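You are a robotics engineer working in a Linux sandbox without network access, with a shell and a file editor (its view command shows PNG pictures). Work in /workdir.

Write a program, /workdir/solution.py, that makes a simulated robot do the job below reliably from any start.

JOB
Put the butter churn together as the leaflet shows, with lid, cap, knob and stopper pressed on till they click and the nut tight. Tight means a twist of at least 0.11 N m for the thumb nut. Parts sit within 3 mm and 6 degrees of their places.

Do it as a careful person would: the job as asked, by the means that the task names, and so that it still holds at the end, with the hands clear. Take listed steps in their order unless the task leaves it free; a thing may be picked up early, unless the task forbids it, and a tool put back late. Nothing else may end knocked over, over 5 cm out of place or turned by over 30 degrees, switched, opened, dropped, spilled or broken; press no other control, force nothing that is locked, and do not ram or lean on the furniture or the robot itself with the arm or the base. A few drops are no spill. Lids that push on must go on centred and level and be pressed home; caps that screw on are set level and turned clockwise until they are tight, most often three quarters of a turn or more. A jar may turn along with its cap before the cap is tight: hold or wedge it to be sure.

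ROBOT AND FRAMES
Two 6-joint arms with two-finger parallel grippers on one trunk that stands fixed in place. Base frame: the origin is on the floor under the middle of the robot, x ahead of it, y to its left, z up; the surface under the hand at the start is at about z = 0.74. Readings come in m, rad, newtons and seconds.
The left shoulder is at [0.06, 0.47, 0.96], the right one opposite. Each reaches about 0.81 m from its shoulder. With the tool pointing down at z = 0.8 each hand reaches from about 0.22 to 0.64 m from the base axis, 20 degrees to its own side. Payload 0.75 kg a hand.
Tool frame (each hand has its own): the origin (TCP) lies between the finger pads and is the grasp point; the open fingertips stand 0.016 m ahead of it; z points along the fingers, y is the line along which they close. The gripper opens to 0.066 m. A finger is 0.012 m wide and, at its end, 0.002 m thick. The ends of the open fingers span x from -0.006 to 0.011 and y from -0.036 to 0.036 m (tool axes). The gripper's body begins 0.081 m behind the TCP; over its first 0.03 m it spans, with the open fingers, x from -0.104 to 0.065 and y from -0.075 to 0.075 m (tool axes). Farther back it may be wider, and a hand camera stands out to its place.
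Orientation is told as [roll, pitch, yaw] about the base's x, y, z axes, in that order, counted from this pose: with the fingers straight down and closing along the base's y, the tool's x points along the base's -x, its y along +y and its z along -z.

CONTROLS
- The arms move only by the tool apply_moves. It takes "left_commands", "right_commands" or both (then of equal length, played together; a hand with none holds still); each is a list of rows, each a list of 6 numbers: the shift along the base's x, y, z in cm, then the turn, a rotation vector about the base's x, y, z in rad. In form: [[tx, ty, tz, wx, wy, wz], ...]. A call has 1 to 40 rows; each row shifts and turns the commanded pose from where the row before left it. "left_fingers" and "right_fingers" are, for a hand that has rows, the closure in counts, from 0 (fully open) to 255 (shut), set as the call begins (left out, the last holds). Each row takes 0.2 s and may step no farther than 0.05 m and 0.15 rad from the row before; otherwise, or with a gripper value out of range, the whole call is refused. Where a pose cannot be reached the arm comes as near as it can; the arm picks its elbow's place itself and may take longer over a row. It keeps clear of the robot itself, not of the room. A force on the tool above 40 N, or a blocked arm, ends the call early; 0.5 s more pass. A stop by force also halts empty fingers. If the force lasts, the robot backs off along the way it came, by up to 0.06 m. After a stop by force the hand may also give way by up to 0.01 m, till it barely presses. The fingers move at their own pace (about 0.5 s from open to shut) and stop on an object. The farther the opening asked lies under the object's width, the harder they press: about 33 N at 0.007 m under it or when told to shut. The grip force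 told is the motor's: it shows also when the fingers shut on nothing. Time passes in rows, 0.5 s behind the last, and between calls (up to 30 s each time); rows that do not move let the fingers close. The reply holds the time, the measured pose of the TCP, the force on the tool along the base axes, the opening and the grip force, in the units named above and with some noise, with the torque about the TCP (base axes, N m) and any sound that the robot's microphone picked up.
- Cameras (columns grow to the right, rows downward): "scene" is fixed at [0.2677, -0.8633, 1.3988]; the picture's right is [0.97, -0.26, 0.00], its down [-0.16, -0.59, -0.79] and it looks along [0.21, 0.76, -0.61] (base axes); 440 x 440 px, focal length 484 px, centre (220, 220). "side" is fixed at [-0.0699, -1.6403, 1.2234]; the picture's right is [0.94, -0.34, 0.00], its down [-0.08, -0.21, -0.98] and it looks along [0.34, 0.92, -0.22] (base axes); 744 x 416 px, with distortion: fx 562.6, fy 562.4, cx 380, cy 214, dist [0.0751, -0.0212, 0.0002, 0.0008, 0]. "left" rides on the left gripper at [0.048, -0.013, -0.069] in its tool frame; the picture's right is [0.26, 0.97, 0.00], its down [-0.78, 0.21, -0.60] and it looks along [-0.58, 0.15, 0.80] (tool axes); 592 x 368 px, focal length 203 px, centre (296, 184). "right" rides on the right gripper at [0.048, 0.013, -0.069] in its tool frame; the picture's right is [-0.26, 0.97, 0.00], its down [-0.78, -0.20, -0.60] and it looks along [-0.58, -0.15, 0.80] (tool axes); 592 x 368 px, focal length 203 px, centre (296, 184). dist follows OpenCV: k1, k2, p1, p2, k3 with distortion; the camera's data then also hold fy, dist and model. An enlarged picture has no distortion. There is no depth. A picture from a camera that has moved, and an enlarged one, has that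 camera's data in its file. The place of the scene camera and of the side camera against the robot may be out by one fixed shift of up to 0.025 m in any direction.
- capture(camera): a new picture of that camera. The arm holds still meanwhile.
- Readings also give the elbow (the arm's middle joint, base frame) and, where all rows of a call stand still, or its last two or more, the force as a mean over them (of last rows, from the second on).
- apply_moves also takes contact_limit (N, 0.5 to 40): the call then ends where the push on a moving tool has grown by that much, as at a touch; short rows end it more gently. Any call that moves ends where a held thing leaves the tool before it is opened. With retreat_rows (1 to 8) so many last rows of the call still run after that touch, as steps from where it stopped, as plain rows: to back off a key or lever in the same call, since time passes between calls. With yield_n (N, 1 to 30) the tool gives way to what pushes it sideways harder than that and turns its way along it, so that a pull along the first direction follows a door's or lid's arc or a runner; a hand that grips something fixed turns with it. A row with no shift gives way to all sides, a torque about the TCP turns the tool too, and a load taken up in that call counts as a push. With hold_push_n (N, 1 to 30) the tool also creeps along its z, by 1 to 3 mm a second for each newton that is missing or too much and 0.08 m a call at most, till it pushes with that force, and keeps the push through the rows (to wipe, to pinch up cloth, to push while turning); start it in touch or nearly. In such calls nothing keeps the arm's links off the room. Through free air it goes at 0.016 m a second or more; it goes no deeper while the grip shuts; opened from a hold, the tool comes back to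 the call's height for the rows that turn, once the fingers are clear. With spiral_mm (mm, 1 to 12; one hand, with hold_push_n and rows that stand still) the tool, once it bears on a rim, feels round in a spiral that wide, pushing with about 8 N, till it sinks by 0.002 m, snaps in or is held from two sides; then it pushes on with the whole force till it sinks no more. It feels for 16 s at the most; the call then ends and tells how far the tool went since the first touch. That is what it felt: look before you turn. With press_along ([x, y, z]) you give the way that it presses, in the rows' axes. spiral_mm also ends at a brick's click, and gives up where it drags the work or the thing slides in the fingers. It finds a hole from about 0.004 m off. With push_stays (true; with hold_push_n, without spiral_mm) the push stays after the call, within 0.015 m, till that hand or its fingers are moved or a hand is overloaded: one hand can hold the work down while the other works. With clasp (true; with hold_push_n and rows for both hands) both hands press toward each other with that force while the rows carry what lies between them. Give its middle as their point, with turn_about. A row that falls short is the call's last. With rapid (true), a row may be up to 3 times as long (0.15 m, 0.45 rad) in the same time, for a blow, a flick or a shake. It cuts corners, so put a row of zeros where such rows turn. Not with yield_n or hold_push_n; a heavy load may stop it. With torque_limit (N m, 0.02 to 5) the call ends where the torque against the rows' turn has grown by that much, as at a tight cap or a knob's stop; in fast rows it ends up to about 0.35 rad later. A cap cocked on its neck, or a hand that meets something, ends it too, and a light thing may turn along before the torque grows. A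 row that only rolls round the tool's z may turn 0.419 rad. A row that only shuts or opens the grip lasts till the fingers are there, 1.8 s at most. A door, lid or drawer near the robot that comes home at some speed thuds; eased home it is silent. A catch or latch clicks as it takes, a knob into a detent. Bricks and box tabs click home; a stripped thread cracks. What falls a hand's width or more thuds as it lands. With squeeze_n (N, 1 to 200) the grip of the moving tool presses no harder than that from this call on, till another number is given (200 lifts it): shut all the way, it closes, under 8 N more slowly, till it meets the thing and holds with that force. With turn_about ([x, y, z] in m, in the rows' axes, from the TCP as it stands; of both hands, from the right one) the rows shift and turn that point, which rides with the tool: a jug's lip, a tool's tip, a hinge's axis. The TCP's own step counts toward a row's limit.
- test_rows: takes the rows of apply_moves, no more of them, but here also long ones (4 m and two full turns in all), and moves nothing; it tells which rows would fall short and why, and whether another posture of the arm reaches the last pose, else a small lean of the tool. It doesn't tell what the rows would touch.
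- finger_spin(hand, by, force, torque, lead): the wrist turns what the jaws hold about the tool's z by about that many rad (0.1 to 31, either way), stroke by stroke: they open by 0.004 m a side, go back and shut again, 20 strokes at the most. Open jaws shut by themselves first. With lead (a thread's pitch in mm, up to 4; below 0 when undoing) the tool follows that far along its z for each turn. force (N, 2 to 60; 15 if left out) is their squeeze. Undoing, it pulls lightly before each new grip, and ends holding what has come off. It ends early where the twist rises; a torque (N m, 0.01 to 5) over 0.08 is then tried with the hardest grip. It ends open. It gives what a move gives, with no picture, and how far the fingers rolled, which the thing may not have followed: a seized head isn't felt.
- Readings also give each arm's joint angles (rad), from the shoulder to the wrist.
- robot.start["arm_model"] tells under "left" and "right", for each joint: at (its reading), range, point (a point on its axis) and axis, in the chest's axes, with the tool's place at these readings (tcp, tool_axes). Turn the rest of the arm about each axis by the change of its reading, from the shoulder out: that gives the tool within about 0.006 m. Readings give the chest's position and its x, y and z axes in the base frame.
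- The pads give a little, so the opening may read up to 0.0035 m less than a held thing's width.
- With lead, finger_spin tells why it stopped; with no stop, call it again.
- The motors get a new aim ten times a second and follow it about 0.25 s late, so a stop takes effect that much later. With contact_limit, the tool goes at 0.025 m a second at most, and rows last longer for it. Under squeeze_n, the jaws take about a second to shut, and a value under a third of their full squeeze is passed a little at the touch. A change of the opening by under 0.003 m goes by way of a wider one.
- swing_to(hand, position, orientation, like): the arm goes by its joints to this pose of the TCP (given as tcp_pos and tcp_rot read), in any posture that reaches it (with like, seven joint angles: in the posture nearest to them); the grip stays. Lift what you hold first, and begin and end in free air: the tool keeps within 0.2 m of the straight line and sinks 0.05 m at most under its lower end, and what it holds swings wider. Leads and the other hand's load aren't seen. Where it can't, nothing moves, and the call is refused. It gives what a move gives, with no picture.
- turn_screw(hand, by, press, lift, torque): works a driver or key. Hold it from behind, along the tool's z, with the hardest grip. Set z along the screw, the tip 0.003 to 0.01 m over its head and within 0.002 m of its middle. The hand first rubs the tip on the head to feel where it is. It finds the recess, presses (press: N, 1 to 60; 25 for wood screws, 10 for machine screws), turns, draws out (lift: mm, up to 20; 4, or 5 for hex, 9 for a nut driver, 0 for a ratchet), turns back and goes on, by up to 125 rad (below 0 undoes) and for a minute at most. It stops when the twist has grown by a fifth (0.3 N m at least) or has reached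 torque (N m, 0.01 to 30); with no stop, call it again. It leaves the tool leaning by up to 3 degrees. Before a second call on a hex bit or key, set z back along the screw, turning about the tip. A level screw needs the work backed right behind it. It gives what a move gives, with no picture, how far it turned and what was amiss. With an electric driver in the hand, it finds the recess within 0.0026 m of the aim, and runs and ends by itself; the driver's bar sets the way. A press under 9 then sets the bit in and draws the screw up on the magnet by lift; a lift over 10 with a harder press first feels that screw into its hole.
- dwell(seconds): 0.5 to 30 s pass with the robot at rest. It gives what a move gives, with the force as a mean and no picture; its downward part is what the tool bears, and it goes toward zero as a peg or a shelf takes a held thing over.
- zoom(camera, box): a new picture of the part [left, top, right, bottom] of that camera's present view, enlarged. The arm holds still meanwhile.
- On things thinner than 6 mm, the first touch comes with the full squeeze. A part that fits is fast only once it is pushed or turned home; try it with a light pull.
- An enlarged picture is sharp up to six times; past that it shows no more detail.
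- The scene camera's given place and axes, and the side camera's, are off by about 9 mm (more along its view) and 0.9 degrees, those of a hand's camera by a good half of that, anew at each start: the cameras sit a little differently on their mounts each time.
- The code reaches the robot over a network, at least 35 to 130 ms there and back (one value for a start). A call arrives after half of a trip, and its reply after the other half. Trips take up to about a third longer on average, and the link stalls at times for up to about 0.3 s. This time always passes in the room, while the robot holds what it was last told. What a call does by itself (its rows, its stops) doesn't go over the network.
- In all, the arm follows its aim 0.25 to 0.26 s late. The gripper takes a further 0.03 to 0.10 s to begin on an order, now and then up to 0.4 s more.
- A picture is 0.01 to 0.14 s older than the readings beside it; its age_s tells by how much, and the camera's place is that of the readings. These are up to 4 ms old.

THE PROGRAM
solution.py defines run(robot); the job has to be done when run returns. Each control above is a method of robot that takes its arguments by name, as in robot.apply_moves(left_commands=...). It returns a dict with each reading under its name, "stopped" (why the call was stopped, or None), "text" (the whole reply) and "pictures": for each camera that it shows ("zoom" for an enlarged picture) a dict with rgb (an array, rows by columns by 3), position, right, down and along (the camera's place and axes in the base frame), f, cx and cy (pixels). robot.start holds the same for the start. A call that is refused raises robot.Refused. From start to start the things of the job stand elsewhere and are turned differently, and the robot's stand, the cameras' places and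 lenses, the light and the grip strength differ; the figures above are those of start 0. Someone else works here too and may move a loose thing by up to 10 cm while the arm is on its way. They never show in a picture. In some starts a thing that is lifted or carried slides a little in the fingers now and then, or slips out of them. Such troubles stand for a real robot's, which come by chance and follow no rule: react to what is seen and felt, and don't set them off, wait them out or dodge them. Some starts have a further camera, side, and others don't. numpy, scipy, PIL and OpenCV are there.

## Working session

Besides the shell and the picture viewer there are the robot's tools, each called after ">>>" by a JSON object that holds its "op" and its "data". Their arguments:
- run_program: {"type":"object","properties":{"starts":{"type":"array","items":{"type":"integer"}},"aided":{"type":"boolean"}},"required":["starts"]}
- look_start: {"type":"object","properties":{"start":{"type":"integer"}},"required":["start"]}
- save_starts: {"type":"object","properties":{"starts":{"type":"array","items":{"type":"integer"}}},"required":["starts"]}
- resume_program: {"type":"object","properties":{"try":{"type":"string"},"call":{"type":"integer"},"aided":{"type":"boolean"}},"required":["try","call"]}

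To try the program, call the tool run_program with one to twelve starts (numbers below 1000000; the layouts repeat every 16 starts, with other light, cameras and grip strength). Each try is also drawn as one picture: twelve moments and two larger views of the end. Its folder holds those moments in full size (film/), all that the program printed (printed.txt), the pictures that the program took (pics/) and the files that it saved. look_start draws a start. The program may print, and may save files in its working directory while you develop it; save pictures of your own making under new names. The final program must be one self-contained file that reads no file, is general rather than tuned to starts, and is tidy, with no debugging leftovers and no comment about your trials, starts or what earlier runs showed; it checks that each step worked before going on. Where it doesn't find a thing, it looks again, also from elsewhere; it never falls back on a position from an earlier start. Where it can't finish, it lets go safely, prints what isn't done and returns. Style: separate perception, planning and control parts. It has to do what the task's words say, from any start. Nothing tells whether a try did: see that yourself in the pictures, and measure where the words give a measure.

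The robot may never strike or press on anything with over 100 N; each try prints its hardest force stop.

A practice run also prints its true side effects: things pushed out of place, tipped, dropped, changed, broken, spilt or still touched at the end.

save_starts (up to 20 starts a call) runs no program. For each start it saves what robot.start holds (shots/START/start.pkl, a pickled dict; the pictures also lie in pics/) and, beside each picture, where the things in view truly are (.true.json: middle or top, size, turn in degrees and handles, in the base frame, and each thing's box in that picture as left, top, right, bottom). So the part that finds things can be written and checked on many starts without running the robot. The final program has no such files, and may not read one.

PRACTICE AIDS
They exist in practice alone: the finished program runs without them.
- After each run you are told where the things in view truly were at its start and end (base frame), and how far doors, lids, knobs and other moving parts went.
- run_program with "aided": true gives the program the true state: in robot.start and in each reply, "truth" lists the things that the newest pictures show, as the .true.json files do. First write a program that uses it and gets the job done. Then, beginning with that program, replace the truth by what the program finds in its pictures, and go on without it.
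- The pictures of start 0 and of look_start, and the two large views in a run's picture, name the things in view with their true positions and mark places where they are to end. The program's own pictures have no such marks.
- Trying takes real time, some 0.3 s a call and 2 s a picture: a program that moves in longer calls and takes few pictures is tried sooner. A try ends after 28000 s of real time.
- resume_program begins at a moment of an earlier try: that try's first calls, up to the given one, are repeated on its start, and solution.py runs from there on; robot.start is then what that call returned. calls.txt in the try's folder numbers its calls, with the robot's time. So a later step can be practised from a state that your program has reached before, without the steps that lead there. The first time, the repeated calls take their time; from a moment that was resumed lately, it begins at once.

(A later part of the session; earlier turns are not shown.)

```bash
cd /workdir && cp -r src src_057 && cat src/b2_parts.py src/dev.py tmp/exp_fall.py && cat tmp/edit1.py build.sh tmp/sum.sh
```

```text
FULL_OPENING = 0.066
FINGERTIP, NUT_GRIP = np.array([[3.0, 0, 16.0], [1.6, 0, 16.0]]) * MM
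TABLE, BOARD, GROUND = 0.74, 0.748, 0.744
FARTHEST = 0.8  # no arm reaches the table farther ahead

# Distances in mm: the lid's post and filler from its middle, the crank's pin from the wheel's.
POST, FILLER, CRANK = 38.0, -34.0, 50.7
GEAR_TEETH, WHEEL_TEETH = 12, 26
JAR_RINGS = np.array([54.1, 42.2])
JAR_WEIGHT = 6.5  # N


def finger_ring(z, opening, side):
    """Corners of a finger's section, in mm."""
    back = 16 - z
    near, far, inner, outer = 8 + 0.198 * back, -1.94 - 0.358 * back, 0.101 * back - 0.1, 1.63 + 0.446 * back
    return [(x, side * (opening / MM / 2 + y), z)
            for x, y in ((near, inner), (near, outer), (far, outer), (far, inner))]


def jaws(opening):
    """The two fingers in the tool's frame."""
    shape = Shape()
    for side in (-1, 1):
        shape.taper(finger_ring(16, opening, side), finger_ring(-22, opening, side), "black")
        shape.solid(finger_ring(-21, opening, side) + finger_ring(-42, opening, side))
        shape.solid([(x, side * (opening / MM / 2 + y), z) for y in (6.2, 31) for x, z in
                     ((-24, -41), (20, -39), (26.5, -45), (28, -52), (24, -58), (20, -80), (-25, -80))])
    return shape


def jar_shape():
    shape = Shape().lathe([(55.5, 1), (55.5, 130), (51.6, 130)], solid=False)
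    shape.lathe([(radius, 0) for radius in JAR_RINGS], solid=False)
    return shape.lathe([(11.1, 7.3), (11.1, 23.3), (8.3, 23.3), (5.2, 20.1), (5.2, 8)], "ivory", faint=(4,))


def shaft_end_shape(step):
    """The square and the pin at the top of the paddle."""
    shape = Shape().prism(box(-3.2, 3.2, 3.2), 129.8, 139.3, step=step)
    return shape.lathe([(2.6, 139.3), (2.6, 145.6), (1.7, 147.8), (0, 147.8)])


def paddle_shape():
    shape = shaft_end_shape(1.5).lathe([(0, 0), (3.5, 0), (5, 2), (5, 129.8), (2.5, 129.8)], "steel", faint=(2, 4))
    for k, (low, high) in enumerate([(23.7, 50.7), (57.9, 84.7)] * 2):
        shape.prism(box(6, 41, 2.75) @ turn(Z * k * np.pi / 2)[:2, :2].T, low, high, "wood", step=3.5)
    return shape


def lid_shape():
    shape = Shape().lathe([(48.5, 0), (51, 8.2), (58, 8.2), (58, 14.2), (12, 14.2)], "red", faint=(4,))
    shape.lathe([(11.5, 15.2), (5.3, 15.2), (5.3, 5)], "brass", faint=(2,))
    shape.lathe([(13.9, 14.2), (13.9, 25.8), (10, 25.8), (10, 5)], "red", at=(FILLER, 0), faint=(3,))
    shape.lathe([(11, 14.2), (11, 16.2), (5, 16.2)], "red", at=(POST, 0), faint=(2,))
    return shape.lathe([(5, 16.2), (5, 47.3), (4, 47.3), (4, 55.5), (3, 57.6), (0, 57.6)], "steel", at=(POST, 0))


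def gear_shape():
    shape = Shape().lathe([(0, 0), (9.33, 0), (9.33, 9.5), (5.5, 9.5)], "brass", faint=(3,))
    shape.teeth(GEAR_TEETH, 15 * DEG, [(9.33, 1.3), (12, 1.1), (13.8, 0.4)], 0.1, 9.4)
    return shape.prism(box(-3.55, 3.55, 3.55), 0, 9.5, step=0.9, hole=True)


def wheel_shape():
    shape = Shape().lathe([(0, 0), (23.5, 0), (23.5, 9.6), (11, 9.6), (11, 30.2), (5.35, 30.2), (5.35, 9)],
                          "ivory", faint=(6,))
    shape.teeth(WHEEL_TEETH, 0.0, [(23.5, 1.3), (26, 1.25), (28, 0.35)], 0.2, 9.4)
    shape.prism(box(9, 58.1, 7), 25.6, 29.6, "ivory", hidden=(3,))
    return shape.lathe([(3.4, 29.6), (3.4, 45.1), (2.3, 46.1), (0, 46.1)], "steel", at=(CRANK, 0))


def turned_shape(material, *profile, faint=()):
    return Shape().lathe(profile, material, faint=faint)


class Hold:
    """A place to grip a part, in mm: the point on which the fingertips close, and the width there.

    They close along the part's y, turned by one of the turns (degrees, each with its cost) or by half a round more.
    A round part has no turns. Fingers that lie across the part's axis take it higher by creep.
    """

    def __init__(self, point, width, turns=None, creep=4):
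        self.point, self.width, self.creep = np.array(point) * MM, width * MM, creep * MM
        self.turns = turns and [((angle + half) * DEG, cost) for angle, cost in turns.items() for half in (0, 180)]


class Part:
    """A loose thing: its looks, its bulk as cylinders (x, y, radius, low, high), and where it can be held.

    mark is the height and the radius of its most telling patch, which is of the given material.
    period is the turn after which it looks the same, 0 for a round thing; lies are its tilts once it has fallen over.
    leans is the range of the fingers' angle to its axis (degrees) in which it can be put in its place.
    """

    def __init__(self, name, shape, bulk, material, mark, *holds, period=0.0, lies=(), leans=(-10, 10)):
        self.name, self.shape, self.material, self.period, self.lies = name, shape, material, period, lies
        self.bulk, self.mark, self.holds, self.width = np.array(bulk) * MM, np.array(mark) * MM, holds, holds[0].width
        self.leans = np.array(leans) * DEG
        self.corners = shape.creases[ConvexHull(shape.creases[:, :3]).vertices, :3]
        self.hull = np.vstack([circle(12 if r < 0.02 else 24) * r + (x, y, z) for x, y, r, low, high in self.bulk
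                               for z in np.linspace(low, high, 2 + int((high - low) / 0.03))])
        self.height = self.hull[:, 2].max()
        self.middle = np.array([0, 0, self.height / 2])
        self.size = float(np.ptp(self.hull, axis=0).max())

    def lowest(self, frame):
        return carry(frame, self.corners)[:, 2].min()

    def highest(self, frame):
        return carry(frame, self.corners)[:, 2].max()

    def allows(self, lean, excess):
        return self.leans[0] - excess < lean < self.leans[1] + excess

    def distance(self, points):
        """The least distance from points in the part's frame to its bulk, below 0 inside."""
        out = np.linalg.norm(points[:, None, :2] - self.bulk[:, :2], axis=2) - self.bulk[:, 2]
        up = np.maximum(self.bulk[:, 3] - points[:, 2:], points[:, 2:] - self.bulk[:, 4])
        return np.min(np.hypot(np.maximum(out, 0), np.maximum(up, 0)) + np.minimum(np.maximum(out, up), 0))


JAR = Part("jar", jar_shape(), [(0, 0, 56, 0, 130)], "ivory", (0, 25), Hold((0, 53.7, 108), 4), leans=(-60, 60))
PADDLE = Part("paddle", paddle_shape(), [(0, 0, 5, 0, 148), (0, 0, 41, 23, 83)], "wood", (54, 22),
              Hold((0, 0, 105), 10, creep=24), Hold((0, 0, 8), 10),
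              period=np.pi, lies=[45, 90, 110], leans=(-20, 70))
LID = Part("lid", lid_shape(), [(0, 0, 58, 0, 12), (POST, 0, 5, 12, 58), (FILLER, 0, 14, 12, 26)], "red", (14, 50),
           Hold((POST, 0, 32), 10, {90 + off: abs(off) / 20 for off in range(-90, 90, 10)}), period=2 * np.pi)
GEAR = Part("gear", gear_shape(), [(0, 0, 13.8, 0, 9.5)], "brass", (6, 12),
            Hold((0, 0, 2.5), 27, dict.fromkeys(range(0, 180, 30), 0)), period=np.pi / 2, lies=[90])
CAP = Part("cap", turned_shape("black", (2.75, 8), (2.75, 1.1), (3.8, 0), (8, 0), (8, 11), (6, 13), (0, 13),
                               faint=(0,)),
           [(0, 0, 8, 0, 13)], "black", (7, 8), Hold((0, 0, 3.5), 16), lies=[90])
WHEEL = Part("wheel", wheel_shape(),
             [(0, 0, 28, 0, 9.5), (0, 0, 11, 9, 30), *((x, 0, 7, 25, 29.6) for x in (13, 21, 29, 37, 45, 52)),
              (CRANK, 0, 3.4, 30, 46)], "ivory", (12, 26),
             Hold((0, 0, 15), 22, {off: abs(off) / 40 for off in range(-20, 21, 10)}),
             Hold((CRANK, 0, 33.5), 7, {90 + off: 2 + abs(off) / 60 for off in range(-90, 90, 10)}), period=2 * np.pi)
NUT = Part("nut", turned_shape("steel", (4.35, 1), (5.35, 0), (12.5, 0), (13.5, 1), (13.5, 11), (12.5, 12), (4.35, 12),
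                               (4.35, 2), faint=(7,)),
           [(0, 0, 13.5, 0, 12)], "steel", (7, 13), Hold((0, 0, 4), 26), lies=[90], leans=(0, 0))
KNOB = Part("knob", turned_shape("wood", (3.5, 8), (3.5, 1.1), (4.6, 0), (9.5, 0), (9.5, 30), (7.5, 32), (0, 32),
                                 faint=(0,)),
            [(0, 0, 9.5, 0, 32)], "wood", (16, 12), Hold((0, 0, 16), 19), lies=[90])
STOPPER = Part("stopper", turned_shape("blue", (0, 0), (8, 0), (9.8, 4), (9.8, 10), (13, 10), (13, 19.9), (11, 22),
                                       (0, 22), faint=(2,)),
               [(0, 0, 10, 0, 10), (0, 0, 13, 10, 22)], "blue", (14, 13), Hold((0, 0, 12.5), 26), lies=[65])
PARTS = [JAR, PADDLE, LID, GEAR, CAP, WHEEL, NUT, KNOB, STOPPER]
SNAPS = [LID, CAP, KNOB, STOPPER]
SHAFT_END = shaft_end_shape(0.7)

# Where each part's origin belongs: on which other part, and where in that one's frame (mm).
SEATS = {PADDLE: (JAR, (0, 0, 8)), LID: (JAR, (0, 0, 122)), GEAR: (LID, (0, 0, 15.5)), CAP: (LID, (0, 0, 26.1)),
         WHEEL: (LID, (POST, 0, 16.2)), NUT: (LID, (POST, 0, 47.5)), KNOB: (WHEEL, (CRANK, 0, 29.6)),
         STOPPER: (LID, (FILLER, 0, 15.8))}
THREAD_LENGTH, THREAD_PITCH = 6.9 * MM, 1.25 * MM
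# The round parts that, once on, never shift against another one, with their places in its frame (mm).
RIDERS = {LID: {part: SEATS[part][1] for part in (CAP, NUT, STOPPER)}, WHEEL: {NUT: (0, 0, 31.3)}}


def seat_of(part, spin=0.0):
    return spun(spin, np.array(SEATS[part][1]) * MM)




import pickle, time, os, io, traceback
np.set_printoptions(suppress=True, linewidth=200, precision=2)
LOG=open('log.txt','w') if os.path.exists('.link') else None
DEV={'n':0,'robot':None,'truth':{},'t':0,'calls':0}
def log(*a): print(f"[{DEV['calls']} {DEV['t']:.0f}s]",*a,file=LOG,flush=True)
class Spy:
    def __init__(s,r): s.r=r; s.start=r.start; s.Refused=r.Refused; DEV['robot']=s; s.note(r.start)
    def note(s,x):
        for t in x.get('truth',[]):
            if 'yaw' in t and 'board' not in t['name']: DEV['truth'][t['name'].split()[-1]]=t
        DEV['t']=x.get('time',DEV['t'])
        return x
    def __getattr__(s,k):
        f=getattr(s.r,k)
        def g(**kw):
            x=s.note(f(**kw)); DEV['calls']+=1
            if x.get('stopped') or x.get('heard'): log('  >',k,x.get('stopped'),'HEARD',x.get('heard'))
            return x
        return g
def TR(*names):
    for n in names:
        t=DEV['truth'].get(n)
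        if t: log('   truth',n,t['centre'],t.get('yaw'),'tilt',t.get('tilt'),t.get('foot_top_z'))
def TD(part,frame):
    t=DEV['truth'].get(part.name)
    if not t: return ''
    c=carry(frame,part.middle+(X*.0153 if part is WHEEL else 0))
    return f"err{((c-t['centre'])*1e3).round().astype(int)} T{t.get('tilt')}"
def SHOW(view,shape,fit):
    DEV['n']+=1
    if not LOG: return
    im=(255*(view.rgb/255.)**.8).astype(np.uint8)
    _,px,n=view.edges(shape,fit.frame)
    for p,m in zip(px,n):
        t=np.array([m[1],-m[0]])*1.2
        cv2.line(im,tuple(((p-t)*16).round().astype(int)),tuple(((p+t)*16).round().astype(int)),(255,0,255),1,cv2.LINE_AA,4)
    cv2.putText(im,f"{DEV['n']} c{DEV['calls']} s{fit.score:.2f} c{fit.colour:.2f} n{fit.count}",(4,im.shape[0]-6),0,.6,(255,255,0),2)
    cv2.imwrite(f"v{DEV['n']:03d}.jpg",im[...,::-1],[1,80])
    if DEV.get('keep'): pickle.dump((view.rgb,view.f,view.centre,view.camera,view.screens and [(s.__dict__,f) for s,f in view.screens],shape.__dict__,fit.frame,fit.score),open(f"v{DEV['n']:03d}.pkl",'wb'))
def SURVEY(view,patch,hand):
    if not LOG or not view: return
    cv2.imwrite(f"s{DEV['calls']:03d}.jpg",view.rgb[...,::-1],[1,85])
    pickle.dump(dict(rgb=view.rgb,f=view.f,centre=view.centre,camera=view.camera,hand=view.hand,width=hand.arm.width,patch=patch,truth=DEV['truth']),open(f"s{DEV['calls']:03d}.pkl",'wb'))
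def fmt(T): return f"{(T[:3,3]*1e3).round(1)} tilt {angle_between(T[:3,2],Z)/DEG:.1f} yaw {heading(T[:3,0])/DEG:.1f}"
BYNAME={p.name:p for p in PARTS}
class Pick(pickle.Pickler):
    def persistent_id(s,o): return o.name if isinstance(o,Part) else None
class Unpick(pickle.Unpickler):
    def persistent_load(s,n): return BYNAME[n]
def checkpoint(name,job):
    st={'room':job.room.__dict__,'dev':{k:DEV[k] for k in('truth','calls','n')},'start':dict(DEV['robot'].start),'clicks':job.link.clicks,
        'job':{k:v for k,v in job.__dict__.items() if k not in('link','room','hands','scout','worker') and not callable(v)},'worker':job.hands.index(job.worker),
        'H':[dict(arm={a:b for a,b in h.arm.__dict__.items() if a not in('robot','body')},mount=h.camera.mount,errors=h.camera.errors,cov=h.camera.covariance,part=h.part,held=h.held,grip=None) for h in job.hands]}
    Pick(open(f'ck_{name}.pkl','wb')).dump(st); log('CHECKPOINT',name,'call',DEV['calls'],f'cpu {time.process_time():.0f}')
def DEVJOB(job,robot):
    if RESUME:
        st=Unpick(open(RESUME,'rb')).load(); robot.start=st['start']; DEV.update(st['dev']); job=Job(robot)
        job.room.__dict__.update(st['room']); job.__dict__.update(st['job']); job.link.clicks=st['clicks']; job.worker=job.hands[st['worker']]
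        for h,d in zip(job.hands,st['H']):
            h.arm.__dict__.update(d['arm']); h.camera.mount=d['mount']; h.camera.errors=d.get('errors',np.zeros(6)); h.camera.covariance=d.get('cov',h.camera.covariance); h.part=d['part']; h.held=d['held']
        job.prepare=lambda:None
    if UNTIL=='survey': job.work=lambda:job.attempt(job.prepare); job.withdraw=lambda:None
    if UNTIL in BYNAME:
        global checkpoint; ck=checkpoint
        def checkpoint(name,job):
            ck(name,job)
            if name==UNTIL: raise Setback('until '+name)
    if UNTIL=='views':
        job.scout.find=lambda parts:[job.scout.survey(p,0.0) for p in Scout.PATCHES+Scout.FRONT]; job.work=lambda:job.attempt(job.prepare); job.withdraw=lambda:None
    return job
def FINAL(job): log('END',[p.name for p in job.room.done],f'cpu {time.process_time():.0f}')

def from_truth(job):
    for h in sorted(job.hands,key=lambda h:-abs(h.pose[1,3])): h.park()
    for h in job.hands: h.calibrate()
    for p in PARTS:
        t=DEV['truth'].get(p.name)
        if t:
            R=turn(Z*t['yaw']*DEG)@turn(Y*t['tilt']*DEG); job.room.update(p,pose(np.array(t['centre'])-R@(p.middle+(X*.0153 if p is WHEEL else 0)),R))
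def run(robot):
    robot=Spy(robot); job=Job(robot); from_truth(job); room=job.room
    rng=np.random.default_rng(int(abs(DEV['truth']['jar']['centre'][1])*1e4)+SEED)
    home=room.places[PADDLE][:3,3].copy()
    try:
        job.attempt(job.stand_jar); room.done.append(JAR)
        for k in range(FALLS):
            log('===== fall',k)
            def go():
                if PADDLE in room.built: room.built.remove(PADDLE)
                hand=job.take(PADDLE)
                for _ in range(400):
                    spot=home[:2]+rng.uniform(-.08,.08,2)
                    if min(room.distance(p,spot) for p in room.places)<.06: continue
                    R=turn(Z*rng.uniform(0,6.28))@turn(hand.held[1,:3]*rng.choice([-1,1])*24*DEG)
                    fr=pose([*spot,0],R); fr=shifted(fr,Z*(BOARD+.012-PADDLE.lowest(fr))); there=fr@inverse(hand.held)
                    if hand.can_reach(there,shifted(there,Z*.07),slack=.015) and room.clearance(carry(there,hand.bulk()))>.012: break
                else: raise KeyboardInterrupt
                hand.travel(shifted(there,Z*.05)); hand.move(there); hand.arm.grip(.06,6); hand.part=None; room.lose(PADDLE,fr[:3,3]); hand.back_off(Z*.07)
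            try: job.attempt(go)
            except KeyboardInterrupt: log('RESULT no place'); job.attempt(job.stand_paddle); continue
            robot.capture(camera='scene'); t=dict(DEV['truth']['paddle']); t0=DEV['t']
            log('FELL',t['centre'],t['yaw'],'tilt',t['tilt'])
            try:
                job.attempt(job.stand_paddle); log('RESULT',t['centre'],t['yaw'],'tilt',t['tilt'],'ok',f"{DEV['t']-t0:.0f}s")
            except MISHAPS as e:
                log('RESULT',t['centre'],t['yaw'],'tilt',t['tilt'],'FAILED',e,f"{DEV['t']-t0:.0f}s"); raise
        room.done.append(PADDLE); log('===== lid'); job.attempt(job.fit_lid); log('CHECKPOINT lid')
    except MISHAPS as e:
        log('stopped',e); job.regain()
    job.withdraw(); FINAL(job)
def sub(path, *pairs):
    s = open('/workdir/src/' + path).read()
    for a, b in pairs:
        assert s.count(a) == 1, (path, s.count(a), a)
        s = s.replace(a, b)
    open('/workdir/src/' + path, 'w').write(s)
#!/bin/bash
# usage: build.sh [resume.pkl|-] [until]
R=None; [ -n "$1" ] && [ "$1" != "-" ] && R="'/workdir/$1'"
cat src/a_geometry.py src/b_shapes.py src/b2_parts.py src/c_fit.py src/c2_search.py src/c3_eye.py src/d_plan.py src/e_control.py src/f_hand.py src/g_job.py src/dev.py > solution.py
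echo "RESUME=$R; UNTIL='$2'" >> solution.py
python3 -c "import solution"
#!/bin/bash
for f in /workdir/runs/$1_start*/log.txt; do echo "$(basename $(dirname $f)): $(grep '=====\|HEARD\|SETBACK\|SECURE\|END' $f | sed 's/.*=====/|/; s/\[\([0-9]*\) .*passed its limit.*/\1 FORCE/; s/\[\([0-9]*\) .*left the tool.*HEARD/\1 LOST/; s/\[\([0-9]*\) .*HEARD None//; s/\[\([0-9]*\) .*HEARD/\1/; s/\[\([0-9]*\) .*SETBACK/\1 !/; s/.*\(SECURE\)/\1/; s/.*END.*cpu/END cpu/' | tr '\n' ' ' | sed 's/  */ /g' | cut -c1-600)"; done
```

```bash
cd /workdir && grep -n "===== lid" -A60 runs/057_start148/log.txt | cut -c1-220 | head -120
```

```text
174:[273 439s] ===== lid
175-[277 446s] sight lid 0.70 0.84 n628 [483.4 354.8 745.9] tilt 0.5 yaw -35.9 v117
176-[277 446s]   lean left [ 0.   -0.12 -0.12 -3.76  1.13 -0.13] [-0.31  0.48  1.48  0.06  1.17 -1.25]
177-[280 450s] sight lid 0.68 0.84 n620 [482.2 354.  745.6] tilt 0.1 yaw -36.2 v118
178-[280 450s]   lean left [ 0.   -0.1  -0.1  -3.75  1.15 -0.12] [-0.32  0.57  1.53  0.07  1.03 -1.26]
179-[282 453s] sight lid 0.66 0.91 n596 [481.9 353.7 745.7] tilt 0.1 yaw -36.3 v119
180-[282 453s]   lean left [ 0.   -0.08 -0.08 -3.67  1.18 -0.12] [-0.31  0.63  1.55  0.07  0.95 -1.26]
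181-[282 453s]   miss [ 0.22  0.21 -2.52] 0.5
182-[284 456s] sight lid 0.64 0.92 n594 [481.8 354.1 745.5] tilt 0.0 yaw -36.3 v120
183-[284 456s]   lean left [ 0.   -0.09 -0.09 -3.64  1.17 -0.12] [-0.31  0.63  1.55  0.06  0.94 -1.25]
184-[284 456s]   miss [-0.76  0.21 -0.36] 0.4
185-[286 459s]   gripped 0.0089 25.3 [ 3.5 37.8 48.3] tilt 179.9 yaw -89.6 [-0.31  0.63  1.56  0.06  0.94 -1.25]
186-[288 461s]   load 0.64 0.81 [ 3.  37.9 46.6] tilt 179.4 yaw -89.5 0.0089 v121
187-[288 461s] aside [0.11 0.   0.  ] 0.506571380841176
188-[290 468s]   load 0.61 0.78 [ 2.8 37.5 53.5] tilt 178.8 yaw -88.5 0.0089 v122
189-[291 468s] sight jar 0.67 0.67 n449 [276.3 -12.3 735.9] tilt 0.7 yaw 14.9 v123
190-[291 468s]   lean left [ 0.   -0.2  -0.2  -3.17  0.99 -0.12] [-1.08  0.8   0.73  0.09  1.61  0.49]
191-[292 468s]   INSPECT paddle 0.60 0.99 n318 [ 0.2  0.3 -1. ] tilt 0.5 yaw 60.1 v124
192-[292 468s]    truth paddle [0.278, -0.007, 0.822] -104.0 tilt 0 [0.748, 0.896]
193-[294 472s] seen [278.71 -12.81 865.23] [-0.88 -0.66 24.95] drift [ 0.73 -1.09 -0.1 ] 0.73 201 [279.  -13.9 735.1] tilt 0.2 yaw 0.0 v125
194-[295 474s]   miss [ 0.15  0.26 -3.97] 0.7
195-[296 477s]   miss [ 0.62 -0.69  0.8 ] 0.7
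196-[297 477s]   load 0.60 0.83 [ 2.8 37.5 53.5] tilt 178.7 yaw -88.4 0.0089 v126
197-[297 477s]   HOVER [-0.26  1.6   6.26]
198-[297 477s]    truth lid [0.277, -0.007, 0.929] -179.0 tilt 0 [0.899, 0.958]
199-[297 477s]    truth jar [0.278, -0.007, 0.805] -166.0 tilt 0 [0.74, 0.87]
200-[297 477s]    truth paddle [0.284, -0.006, 0.822] -108.0 tilt 5 [0.744, 0.9]
201-[298 479s]   lower 8.0 [ 1.03 -1.51 12.11] [ 0.3 -5.4  5.7]
202-[299 481s]   lower 8.0 [ 1.15 -2.14 11.78] [  7.1 -20.5   3.3]
203-[300 481s]   load 0.58 0.82 [ 2.8 38.3 52.6] tilt 179.3 yaw -88.3 0.0089 v127
204-[300 481s]   REL lid 0.012 [ 1.99 -1.28  0.44] [281.3 -16.9 890.6] tilt 1.6 yaw 179.9
205-[300 481s]    truth lid [0.279, -0.009, 0.923] -179.0 tilt 2 [0.892, 0.954]
206-[300 481s]    truth jar [0.278, -0.007, 0.805] -166.0 tilt 0 [0.74, 0.87]
207-[300 481s]    truth paddle [0.285, -0.007, 0.822] -109.0 tilt 5 [0.743, 0.901]
208-[302 483s]   load 0.58 0.85 [ 2.7 37.9 53. ] tilt 179.3 yaw -88.2 0.0089 v128
209-[302 483s] aside [-0.1  -0.05  0.  ] 1.0821898413780136
210-[304 487s]   load 0.58 0.84 [ 2.8 37.7 52.8] tilt 179.1 yaw -88.1 0.0089 v129
211-[305 487s] sight jar 0.50 0.50 n227 [280.4 -16.9 733.7] tilt 0.2 yaw 14.9 v130
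212-[306 487s]   INSPECT paddle 0.31 0.93 n206 [ 1.9 -2.9  5.5] tilt 3.0 yaw 57.3 v131
213-[306 487s]    truth paddle [0.284, -0.007, 0.822] -109.0 tilt 5 [0.744, 0.9]
214-[308 491s] seen [280.59 -16.58 863.7 ] [-4.22  1.46 31.32] drift [-0.1   0.85  0.01] 0.68 156 [280.2 -16.1 733.7] tilt 0.2 yaw -150.0 v132
215-[309 493s]   miss [-1.   -1.56 -5.9 ] 0.5
216-[310 496s]   miss [-1.5  -0.98  0.34] 0.2
217-[311 498s]   miss [ 0.19 -0.24  0.03] 0.1
218-[312 498s]   load 0.59 0.82 [ 2.7 37.8 53.2] tilt 179.1 yaw -88.2 0.0089 v133
219-[312 498s]   HOVER [0.08 0.82 6.21]
220-[312 498s]    truth lid [0.275, -0.005, 0.934] -179.0 tilt 0 [0.905, 0.963]
221-[312 498s]    truth jar [0.278, -0.007, 0.805] -166.0 tilt 0 [0.74, 0.87]
222-[312 498s]    truth paddle [0.284, -0.007, 0.822] -109.0 tilt 5 [0.744, 0.9]
223-[313 500s]   lower 8.0 [-0.25 -0.62 10.36] [0.  1.2 1.7]
224-[314 503s]   lower 8.0 [-0.03 -2.36  4.91] [  6.9 -20.5  -0.8]
225-[315 505s]   lower 6.9 [-0.32 -1.91  1.31] [  5.6 -18.7  -0.5]
226-[316 506s]   lower 3.3 [-0.11 -1.75  1.09] [  4.9 -15.5  -1. ]
227-[317 506s]   load 0.59 0.85 [ 2.7 37.7 53.3] tilt 179.1 yaw -88.2 0.0089 v134
228-[317 506s]   REL lid 0.012 [ -0.23  -0.95 -10.92] [276.  -14.4 884.1] tilt 0.1 yaw -179.9
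229-[317 506s]    truth lid [0.275, -0.007, 0.917] -179.0 tilt 0 [0.888, 0.946]
230-[317 506s]    truth jar [0.278, -0.007, 0.805] -166.0 tilt 0 [0.74, 0.87]
231-[317 506s]    truth paddle [0.284, -0.007, 0.822] -109.0 tilt 5 [0.744, 0.9]
232-[317 506s]   miss [  0.52  -4.27 -15.42] 0.2
233-[318 509s]   miss [-2.12 -1.03 -9.57] 1.0
234-[319 511s]   miss [-1.13 -1.26 -3.4 ] 0.4
```

```bash
cd /workdir && cat src/c_fit.py
```

```text
# =============================================================================
# Perception
# =============================================================================

class View:
    """A picture with the pose of its camera and the things that stand in its way."""

    def __init__(self, picture, camera=None, screens=()):
        self.rgb = picture["rgb"]
        self.f, self.centre = picture["f"], np.array([picture["cx"], picture["cy"]]) - 0.5
        self.camera = camera_pose(picture) if camera is None else camera
        self.screens = list(screens)
        self.size = np.array(self.rgb.shape[1::-1])
        self.tones = np.log(self.rgb.astype(np.float32) + 20)
        self.blurs = {}

    @property
    def eye(self):
        return self.camera[:3, 3]

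    def blurred(self, sigma):
        if sigma not in self.blurs:
            self.blurs[sigma] = cv2.GaussianBlur(self.tones, (0, 0), sigma)
        return self.blurs[sigma]

    def project(self, points):
        local = (np.asarray(points) - self.eye) @ self.camera[:3, :3]
        return self.centre + self.f * local[..., :2] / np.maximum(local[..., 2:], 1e-3)

    def ray(self, pixels):
        flat = (np.asarray(pixels, float) - self.centre) / self.f
        return unit(np.concatenate([flat, np.ones_like(flat[..., :1])], axis=-1) @ self.camera[:3, :3].T)

    def on_level(self, pixels, height):
        rays = self.ray(pixels)
        return self.eye + rays * (height - self.eye[2]) / np.minimum(rays[..., 2:], -1e-3)

    def scale(self, point):
        """Pixels per metre at a point."""
        return self.f / np.maximum((point - self.eye) @ self.camera[:3, 2], 0.02)

    def shows(self, points, margin=3):
        pixels = self.project(points)
        free = np.all((pixels > margin) & (pixels < self.size - 1 - margin), axis=1)
        for shape, frame in self.screens:
            back = inverse(frame)
            free &= ~shape.hides(carry(back, points), carry(back, self.eye))
        return free

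    def edges(self, shape, frame):
        """A shape's edge points in its own frame, their pixels and their normals in the picture."""
        points, tangents = shape.outline(carry(inverse(frame), self.eye))
        placed = carry(frame, points)
        pixels = self.project(placed)
        along = self.project(placed + tangents @ frame[:3, :3].T * 1e-4) - pixels
        keep = self.shows(placed) & (np.hypot(*along.T) > 0.15e-4 * self.scale(frame[:3, 3]))
        return points[keep], pixels[keep], unit(along[keep])[:, ::-1] * [1, -1]

    def steps(self, pixels, normals, pace, reach=9, most=4):
        """Offsets and strengths of the strongest colour steps across each edge point."""
        image = self.blurred(round(max(0.6, 0.55 * pace), 1))
        offsets = np.arange(-reach - 2, reach + 3) * pace
        across = pixels[:, None] + offsets[None, :, None] * normals[:, None]
        aside = (normals[:, ::-1] * [1, -1])[:, None] * max(pace, 1.2)
        lines = [cv2.remap(image, (across + k * aside).astype(np.float32), None, cv2.INTER_LINEAR,
                           borderMode=cv2.BORDER_REPLICATE) for k in (-1, 0, 1)]
        mean = sum(lines) / 3
        slope = np.sqrt(np.mean((mean[:, 2:] - mean[:, :-2]) ** 2, axis=2))
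        sideways = np.sqrt(np.mean((lines[2] - lines[0])[:, 2:-2] ** 2, axis=2)) * pace / max(pace, 1.2)
        left, middle, right = slope[:, :-2], slope[:, 1:-1], slope[:, 2:]
        peak = (middle > left) & (middle >= right) & (middle > 1.3 * sideways)
        faint = max(0.02, 2.5 * np.median(slope.min(axis=1) + np.quantile(slope, 0.3, axis=1)))
        strength = np.where(peak, middle ** 2 / (middle ** 2 + (1.5 * faint) ** 2), 0)
        place = offsets[2:-2] + pace * 0.5 * (left - right) / np.minimum(left - 2 * middle + right, -1e-6) * peak
        best = np.argsort(-middle * peak, axis=1)[:, :most]
        return np.take_along_axis(place, best, 1), np.take_along_axis(strength, best, 1)


def camera_pose(picture):
    axes = Rotation.from_matrix(np.array([picture["right"], picture["down"], picture["along"]]).T)
    return pose(picture["position"], axes.as_matrix())


class Fit:
    """A fitted pose, the share of the edges that were found, and the pose's uncertainty."""

    def __init__(self, frame, score=0.0, count=0, spread_of_pose=None):
        self.frame, self.score, self.count, self.covariance = frame, score, count, spread_of_pose
        self.colour, self.shown, self.hand = 0.5, 1.0, None

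    @property
    def merit(self):
        return self.score * (0.5 + 0.5 * self.colour) * min(1.0, self.count / 40)

    def doubt(self, point=(0, 0, 0)):
        """Standard deviation of a point of the thing, in its worst direction."""
        if self.covariance is None:
            return np.inf
        rates = np.hstack([np.eye(3), np.cross(np.eye(3), np.asarray(point, float)).T])
        return float(np.sqrt(np.linalg.eigvalsh(rates @ self.covariance @ rates.T)[-1]))


def fit_pose(shape, guess, views, search=2 * MM, freedom=(20 * MM, 0.3, 0.3), anchor=None):
    """Moves a shape from a guess until its edges lie on the pictures' edges.

    freedom says how far the place (as a whole, or along each axis), the lean and the spin may differ from the anchor's.
    A thing that changes between the views has a list of shapes.
    """
    shapes = shape if isinstance(shape, list) else [shape] * len(views)
    frame, anchor = guess.copy(), guess if anchor is None else anchor
    stiffness = np.diag(1 / np.r_[np.ones(3) * freedom[0], freedom[1], freedom[1:]] ** 2)
    finest = min(1 / view.scale(frame[:3, 3]) for view in views)
    widths = [search]
    while widths[-1] > 3.5 * finest:
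        widths.append(widths[-1] * 0.55)
    for width in widths + [widths[-1]]:
        matches = []
        for view, shown in zip(views, shapes):
            points, pixels, normals = view.edges(shown, frame)
            scales = view.scale(carry(frame, points))
            near = scales > 1.45 * scales.min(initial=np.inf)
            for group in (near, ~near):
                if group.sum() >= 8:
                    scale = scales[group].mean()
                    offsets, strengths = view.steps(pixels[group], normals[group], max(0.8, width * scale / 7))
                    found = np.sum(pixels[group] * normals[group], axis=1)[:, None] + offsets
                    matches.append((view, points[group], normals[group], found, strengths,
                                    max(0.7, width * scale / 4), scale))
        if not matches:
            return Fit(guess)
        linear = [(*edge_misses(view, frame, points, normals, found), strengths, sigma)
                  for view, points, normals, found, strengths, sigma, _ in matches]
        homeward = np.r_[frame[:3, :3].T @ (anchor[:3, 3] - frame[:3, 3]),
                         turn_vector(frame[:3, :3].T @ anchor[:3, :3])]
        step = np.zeros(6)
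        for ease in (1.6, 1.2, 1.0, 0.8):
            normal, pull = stiffness.copy(), stiffness @ homeward
            for misses, rates, strengths, sigma in linear:
                likely = strengths * np.exp(-0.5 * ((misses - (rates @ step)[:, None]) / (sigma * ease)) ** 2)
                weights = likely / (likely.sum(axis=1, keepdims=True) + 0.15) / (sigma * ease) ** 2
                normal += rates.T @ (rates * weights.sum(axis=1)[:, None])
                pull += rates.T @ np.sum(weights * misses, axis=1)
            step = np.linalg.solve(normal, pull)
        frame = frame @ pose(step[:3], turn(step[3:]))
    hits = []
    for view, points, normals, found, strengths, _, scale in matches:
        misses, _ = edge_misses(view, frame, points, normals, found)
        hits.append(np.max(strengths * np.exp(-0.5 * (misses / max(0.9, 0.18 * MM * scale)) ** 2), axis=1))
    hits = np.concatenate(hits)
    return Fit(frame, float(hits.mean()), len(hits), np.linalg.inv(normal))


def edge_misses(view, frame, points, normals, found):
    """Pixels from each edge point to its candidates, and how they change with the pose."""
    seen = inverse(view.camera) @ frame
    local = carry(seen, points)
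    flat = local[:, :2] / local[:, 2:]
    misses = found - np.sum((view.centre + view.f * flat) * normals, axis=1)[:, None]
    gradient = view.f / local[:, 2:] * np.c_[normals, -np.sum(normals * flat, axis=1)] @ seen[:3, :3]
    return misses, np.hstack([gradient, np.cross(points, gradient)])
```

```bash
cd /workdir && grep -n "FELL\|RESULT\|SETBACK" runs/057_start145/log.txt | cut -c1-200; awk 'NR>=1' runs/057_start145/log.txt | grep -n "miss\|passed\|sight paddle\|SETBACK\|scout\|closer" | tail -60 | cut -c1-200
```

```text
32:[66 106s] FELL [0.458, 0.025, 0.767] 29.0 tilt 110
49:[91 150s] SETBACK the left hand does not come to its place 
73:[111 180s] SETBACK stopped in row 8 (left hand): the force on the tool passed its limit at 40 N (the readings are from after the stop); the commanded pose is now the measured one 
99:[133 212s] SETBACK stopped in row 8 (left hand): the force on the tool passed its limit at 40 N (the readings are from after the stop); the commanded pose is now the measured one 
126:[156 245s] SETBACK the left hand does not come to its place 
152:[177 275s] SETBACK stopped in row 8 (left hand): the force on the tool passed its limit at 40 N (the readings are from after the stop); the commanded pose is now the measured one 
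179:[199 305s] SETBACK the left hand does not come to its place 
206:[222 337s] SETBACK the left hand does not come to its place 
219:[222 337s] RESULT [0.458, 0.025, 0.767] 29.0 tilt 110 FAILED the left hand does not come to its place 231s
99:[133 212s] SETBACK stopped in row 8 (left hand): the force on the tool passed its limit at 40 N (the readings are from after the stop); the commanded pose is now the measured one 
112:[141 223s] sight paddle 0.68 0.99 n310 [522.7 -13.  792.7] tilt 111.7 yaw 29.3 v42
113:[144 227s] sight paddle 0.59 0.99 n271 [517.4 -17.1 792.6] tilt 111.7 yaw 28.4 v43
114:[146 232s] sight paddle 0.57 0.95 n269 [512.6 -21.5 792.5] tilt 111.3 yaw 28.1 v44
115:[146 232s]   miss [-2.33  6.19 -8.41] 1.0
116:[148 234s] sight paddle 0.61 0.93 n271 [512.8 -21.3 792.7] tilt 111.3 yaw 28.3 v45
117:[148 234s]   miss [-1.13 -2.72 -8.41] 0.7
118:[150 237s] sight paddle 0.61 0.94 n270 [512.9 -21.4 792.7] tilt 111.3 yaw 28.3 v46
119:[150 237s]   miss [-3.18 -2.36 -8.1 ] 0.8
120:[152 240s] sight paddle 0.62 0.93 n269 [512.7 -21.3 792.3] tilt 111.2 yaw 28.4 v47
121:[152 240s]   miss [-3.84 -1.78 -7.94] 0.9
122:[154 242s] sight paddle 0.60 0.93 n270 [513.  -21.4 792.6] tilt 111.2 yaw 28.5 v48
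123:[154 242s]   miss [-3.16 -2.42 -8.05] 0.8
124:[156 245s] sight paddle 0.62 0.93 n271 [513.2 -21.3 792.5] tilt 111.2 yaw 28.5 v49
125:[156 245s]   miss [-3.24 -2.35 -8.05] 0.7
126:[156 245s] SETBACK the left hand does not come to its place 
139:[163 254s] sight paddle 0.66 0.97 n307 [520.7 -14.5 792.6] tilt 111.8 yaw 28.9 v51
140:[166 257s] sight paddle 0.59 0.97 n253 [516.5 -18.  792.7] tilt 111.8 yaw 28.1 v52
141:[168 262s] sight paddle 0.59 0.93 n263 [513.4 -20.8 792.2] tilt 111.3 yaw 29.5 v53
142:[168 262s]   miss [-2.7   8.82 -8.52] 0.8
143:[170 265s] sight paddle 0.62 0.95 n269 [513.8 -20.6 792.3] tilt 111.4 yaw 29.8 v54
144:[170 265s]   miss [-3.97  0.12 -8.06] 0.7
145:[172 267s] sight paddle 0.61 0.93 n269 [514.2 -20.7 792.7] tilt 111.3 yaw 29.9 v55
146:[172 267s]   miss [-4.24  0.01 -7.92] 0.7
147:[174 270s] sight paddle 0.63 0.93 n269 [514.  -20.8 792.7] tilt 111.3 yaw 29.9 v56
148:[174 270s]   miss [-4.36 -0.05 -7.93] 0.8
149:[176 272s] sight paddle 0.61 0.94 n269 [514.  -20.7 792.7] tilt 111.3 yaw 30.0 v57
150:[176 272s]   miss [-4.6   0.02 -7.95] 0.9
151:[177 275s]   > apply_moves stopped in row 8 (left hand): the force on the tool passed its limit at 40 N (the readings are from after the stop); the commanded pose is now the measured one HEARD Non
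152:[177 275s] SETBACK stopped in row 8 (left hand): the force on the tool passed its limit at 40 N (the readings are from after the stop); the commanded pose is now the measured one 
165:[184 284s] sight paddle 0.66 0.99 n310 [523.3 -12.7 793.3] tilt 111.8 yaw 30.8 v59
166:[187 288s] sight paddle 0.58 0.98 n267 [518.3 -16.7 792.8] tilt 111.9 yaw 30.0 v60
167:[189 293s] sight paddle 0.61 0.92 n271 [513.7 -20.7 792.6] tilt 111.3 yaw 29.9 v61
168:[189 293s]   miss [-2.57  5.47 -8.35] 0.7
169:[191 295s] sight paddle 0.61 0.95 n270 [513.9 -20.7 793. ] tilt 111.4 yaw 29.9 v62
170:[191 295s]   miss [-2.41 -1.65 -8.26] 0.7
171:[193 298s] sight paddle 0.63 0.93 n269 [514.  -20.6 792.8] tilt 111.4 yaw 30.0 v63
172:[193 298s]   miss [-4.3  -1.62 -7.93] 1.0
173:[195 300s] sight paddle 0.62 0.95 n268 [513.9 -20.5 792.9] tilt 111.3 yaw 30.1 v64
174:[195 300s]   miss [-3.15 -1.64 -8.04] 0.8
175:[197 303s] sight paddle 0.62 0.94 n270 [513.9 -20.5 792.8] tilt 111.3 yaw 30.1 v65
176:[197 303s]   miss [-2.38 -2.12 -8.02] 0.6
177:[199 305s] sight paddle 0.61 0.95 n269 [514.1 -20.6 792.7] tilt 111.3 yaw 30.1 v66
178:[199 305s]   miss [-2.58 -2.06 -8.03] 0.6
179:[199 305s] SETBACK the left hand does not come to its place 
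192:[207 316s] sight paddle 0.65 0.96 n306 [521.9 -13.7 792.9] tilt 111.9 yaw 30.5 v68
193:[210 320s] sight paddle 0.60 0.99 n257 [517.3 -17.4 792.9] tilt 111.9 yaw 29.8 v69
194:[212 325s] sight paddle 0.61 0.92 n270 [514.3 -20.6 792.5] tilt 111.3 yaw 30.4 v70
195:[212 325s]   miss [-3.47  6.12 -8.18] 0.8
196:[214 327s] sight paddle 0.64 0.94 n268 [514.6 -20.3 792.8] tilt 111.3 yaw 30.8 v71
197:[214 327s]   miss [-4.72 -1.6  -7.79] 0.8
198:[216 330s] sight paddle 0.66 0.95 n269 [514.5 -20.2 792.9] tilt 111.4 yaw 30.8 v72
199:[216 330s]   miss [-4.76 -1.62 -7.89] 1.0
200:[218 332s] sight paddle 0.62 0.96 n268 [514.5 -20.1 792.9] tilt 111.3 yaw 30.8 v73
201:[218 332s]   miss [-4.93 -1.53 -7.8 ] 1.1
202:[220 335s] sight paddle 0.62 0.95 n267 [514.3 -20.  792.9] tilt 111.4 yaw 30.8 v74
203:[220 335s]   miss [-4.91 -1.46 -7.9 ] 1.0
204:[222 337s] sight paddle 0.62 0.96 n267 [514.5 -20.1 792.9] tilt 111.4 yaw 30.8 v75
205:[222 337s]   miss [-4.77 -1.41 -7.93] 1.0
206:[222 337s] SETBACK the left hand does not come to its place 
```

```bash
cd /workdir && sed -n 232,300p runs/057_start148/log.txt | cut -c1-200
```

```text
[317 506s]   miss [  0.52  -4.27 -15.42] 0.2
[318 509s]   miss [-2.12 -1.03 -9.57] 1.0
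[319 511s]   miss [-1.13 -1.26 -3.4 ] 0.4
[320 513s]   miss [-2.69 -1.2  -2.89] 0.2
[321 516s]   miss [-1.   -0.74 -0.7 ] 0.5
[324 516s]   load 0.52 0.61 [-2.  43.6 41.4] tilt 170.0 yaw -83.7 0.0112 v137
[324 516s]   miss [-0.03 -0.84 -4.5 ] 11.6
[325 521s]   miss [-1.52 -0.98 -6.52] 0.7
[326 523s]   miss [ 0.05 -0.41 -5.06] 0.4
[327 525s]   miss [-1.73 -0.45 -4.38] 0.6
[328 528s]   miss [-1.   -0.45 -3.36] 0.5
[329 530s]   miss [-0.18 -0.34 -2.55] 0.3
[330 530s]   load 0.52 0.82 [-7.8 43.8 32.1] tilt 164.8 yaw -78.7 0.0126 v138
[330 530s]   miss [ 0.68 -0.63 -8.02] 7.9
[331 533s]   miss [ 0.64  0.79 -3.75] 0.5
[332 535s]   miss [ 1.33 -0.18 -2.41] 0.2
[335 535s]   load 0.23 0.83 [-16.5  40.5  31.4] tilt 160.1 yaw -75.8 0.0112 v141
[335 535s] SETBACK the lid cannot be made out in the hand 
[335 535s]    truth jar [0.278, -0.009, 0.806] -165.0 tilt 1 [0.74, 0.872]
[335 535s]    truth paddle [0.285, -0.018, 0.822] -105.0 tilt 10 [0.739, 0.905]
[335 535s]    truth gear [0.587, -0.335, 0.753] -98.0 tilt 0 [0.748, 0.757]
[335 535s]    truth wheel [0.742, -0.347, 0.763] -171.0 tilt 0 [0.74, 0.786]
[335 535s]    truth lid [0.277, -0.008, 0.905] 171.0 tilt 50 [0.831, 0.979]
[335 535s]    truth cap [0.574, -0.2, 0.746] -101.0 tilt 0 [0.74, 0.753]
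[335 535s]    truth nut [0.409, -0.221, 0.754] 61.0 tilt 0 [0.748, 0.76]
[335 535s]    truth knob [0.622, -0.123, 0.756] -123.0 tilt 0 [0.74, 0.772]
[335 535s]    truth stopper [0.452, -0.373, 0.759] -175.0 tilt 0 [0.748, 0.77]
[335 535s]    truth leaflet [0.825, -0.036, 0.873] -90.0 tilt 0 [0.74, 1.005]
[338 544s] aside [0.1  0.05 0.  ] 1.8652522410955277
[342 549s]   load 0.20 0.56 [-23.4  38.2  66.3] tilt 163.9 yaw -48.5 0.0096 v144
[342 549s] SETBACK the lid cannot be made out in the hand 
[342 549s]    truth jar [0.277, -0.008, 0.805] -165.0 tilt 0 [0.74, 0.87]
[342 549s]    truth paddle [0.279, -0.013, 0.822] -106.0 tilt 4 [0.744, 0.9]
[342 549s]    truth gear [0.587, -0.335, 0.753] -98.0 tilt 0 [0.748, 0.757]
[342 549s]    truth wheel [0.742, -0.347, 0.763] -171.0 tilt 0 [0.74, 0.786]
[342 549s]    truth lid [0.373, 0.044, 0.931] 170.0 tilt 50 [0.857, 1.005]
[342 549s]    truth cap [0.574, -0.2, 0.746] -101.0 tilt 0 [0.74, 0.753]
[342 549s]    truth nut [0.409, -0.221, 0.754] 61.0 tilt 0 [0.748, 0.76]
[342 549s]    truth knob [0.622, -0.123, 0.756] -123.0 tilt 0 [0.74, 0.772]
[342 549s]    truth stopper [0.452, -0.373, 0.759] -175.0 tilt 0 [0.748, 0.77]
[342 549s]    truth leaflet [0.825, -0.036, 0.873] -90.0 tilt 0 [0.74, 1.005]
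[345 558s] aside [0.1  0.05 0.  ] 1.8652522410955277
[349 560s]   load 0.25 0.61 [-10.1  36.3  21.8] tilt 155.2 yaw -79.2 0.0096 v147
[349 560s] SETBACK the lid cannot be made out in the hand 
[349 560s]    truth jar [0.277, -0.008, 0.805] -165.0 tilt 0 [0.74, 0.87]
[349 560s]    truth paddle [0.279, -0.013, 0.822] -106.0 tilt 4 [0.744, 0.9]
[349 560s]    truth gear [0.587, -0.335, 0.753] -98.0 tilt 0 [0.748, 0.757]
[349 560s]    truth wheel [0.742, -0.347, 0.763] -171.0 tilt 0 [0.74, 0.786]
[349 560s]    truth lid [0.373, 0.046, 0.936] 171.0 tilt 50 [0.862, 1.011]
[349 560s]    truth cap [0.574, -0.2, 0.746] -101.0 tilt 0 [0.74, 0.753]
[349 560s]    truth nut [0.409, -0.221, 0.754] 61.0 tilt 0 [0.748, 0.76]
[349 560s]    truth knob [0.622, -0.123, 0.756] -123.0 tilt 0 [0.74, 0.772]
[349 560s]    truth stopper [0.452, -0.373, 0.759] -175.0 tilt 0 [0.748, 0.77]
[349 560s]    truth leaflet [0.825, -0.036, 0.873] -90.0 tilt 0 [0.74, 1.005]
[357 579s]   load 0.20 0.66 [-19.3  32.8  31.1] tilt 161.6 yaw -70.6 0.0096 v150
[357 579s] SETBACK the lid cannot be made out in the hand 
[357 579s]    truth jar [0.277, -0.008, 0.805] -165.0 tilt 0 [0.74, 0.87]
[357 579s]    truth paddle [0.279, -0.013, 0.822] -106.0 tilt 4 [0.744, 0.9]
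[357 579s]    truth gear [0.587, -0.335, 0.753] -98.0 tilt 0 [0.748, 0.757]
[357 579s]    truth wheel [0.742, -0.347, 0.763] -171.0 tilt 0 [0.74, 0.786]
[357 579s]    truth lid [0.293, 0.253, 0.798] 156.0 tilt 51 [0.723, 0.873]
[357 579s]    truth cap [0.574, -0.2, 0.746] -101.0 tilt 0 [0.74, 0.753]
[357 579s]    truth nut [0.409, -0.221, 0.754] 61.0 tilt 0 [0.748, 0.76]
[357 579s]    truth knob [0.622, -0.123, 0.756] -123.0 tilt 0 [0.74, 0.772]
[357 579s]    truth stopper [0.452, -0.373, 0.759] -175.0 tilt 0 [0.748, 0.77]
[357 579s]    truth leaflet [0.825, -0.036, 0.873] -90.0 tilt 0 [0.74, 1.005]
[360 587s] aside [0.1  0.05 0.  ] 1.8652522410955277
[364 596s]   load 0.18 0.60 [-4.9 36.8 35.5] tilt 165.6 yaw -79.7 0.0095 v153
[364 596s] SETBACK the lid cannot be made out in the hand 
```

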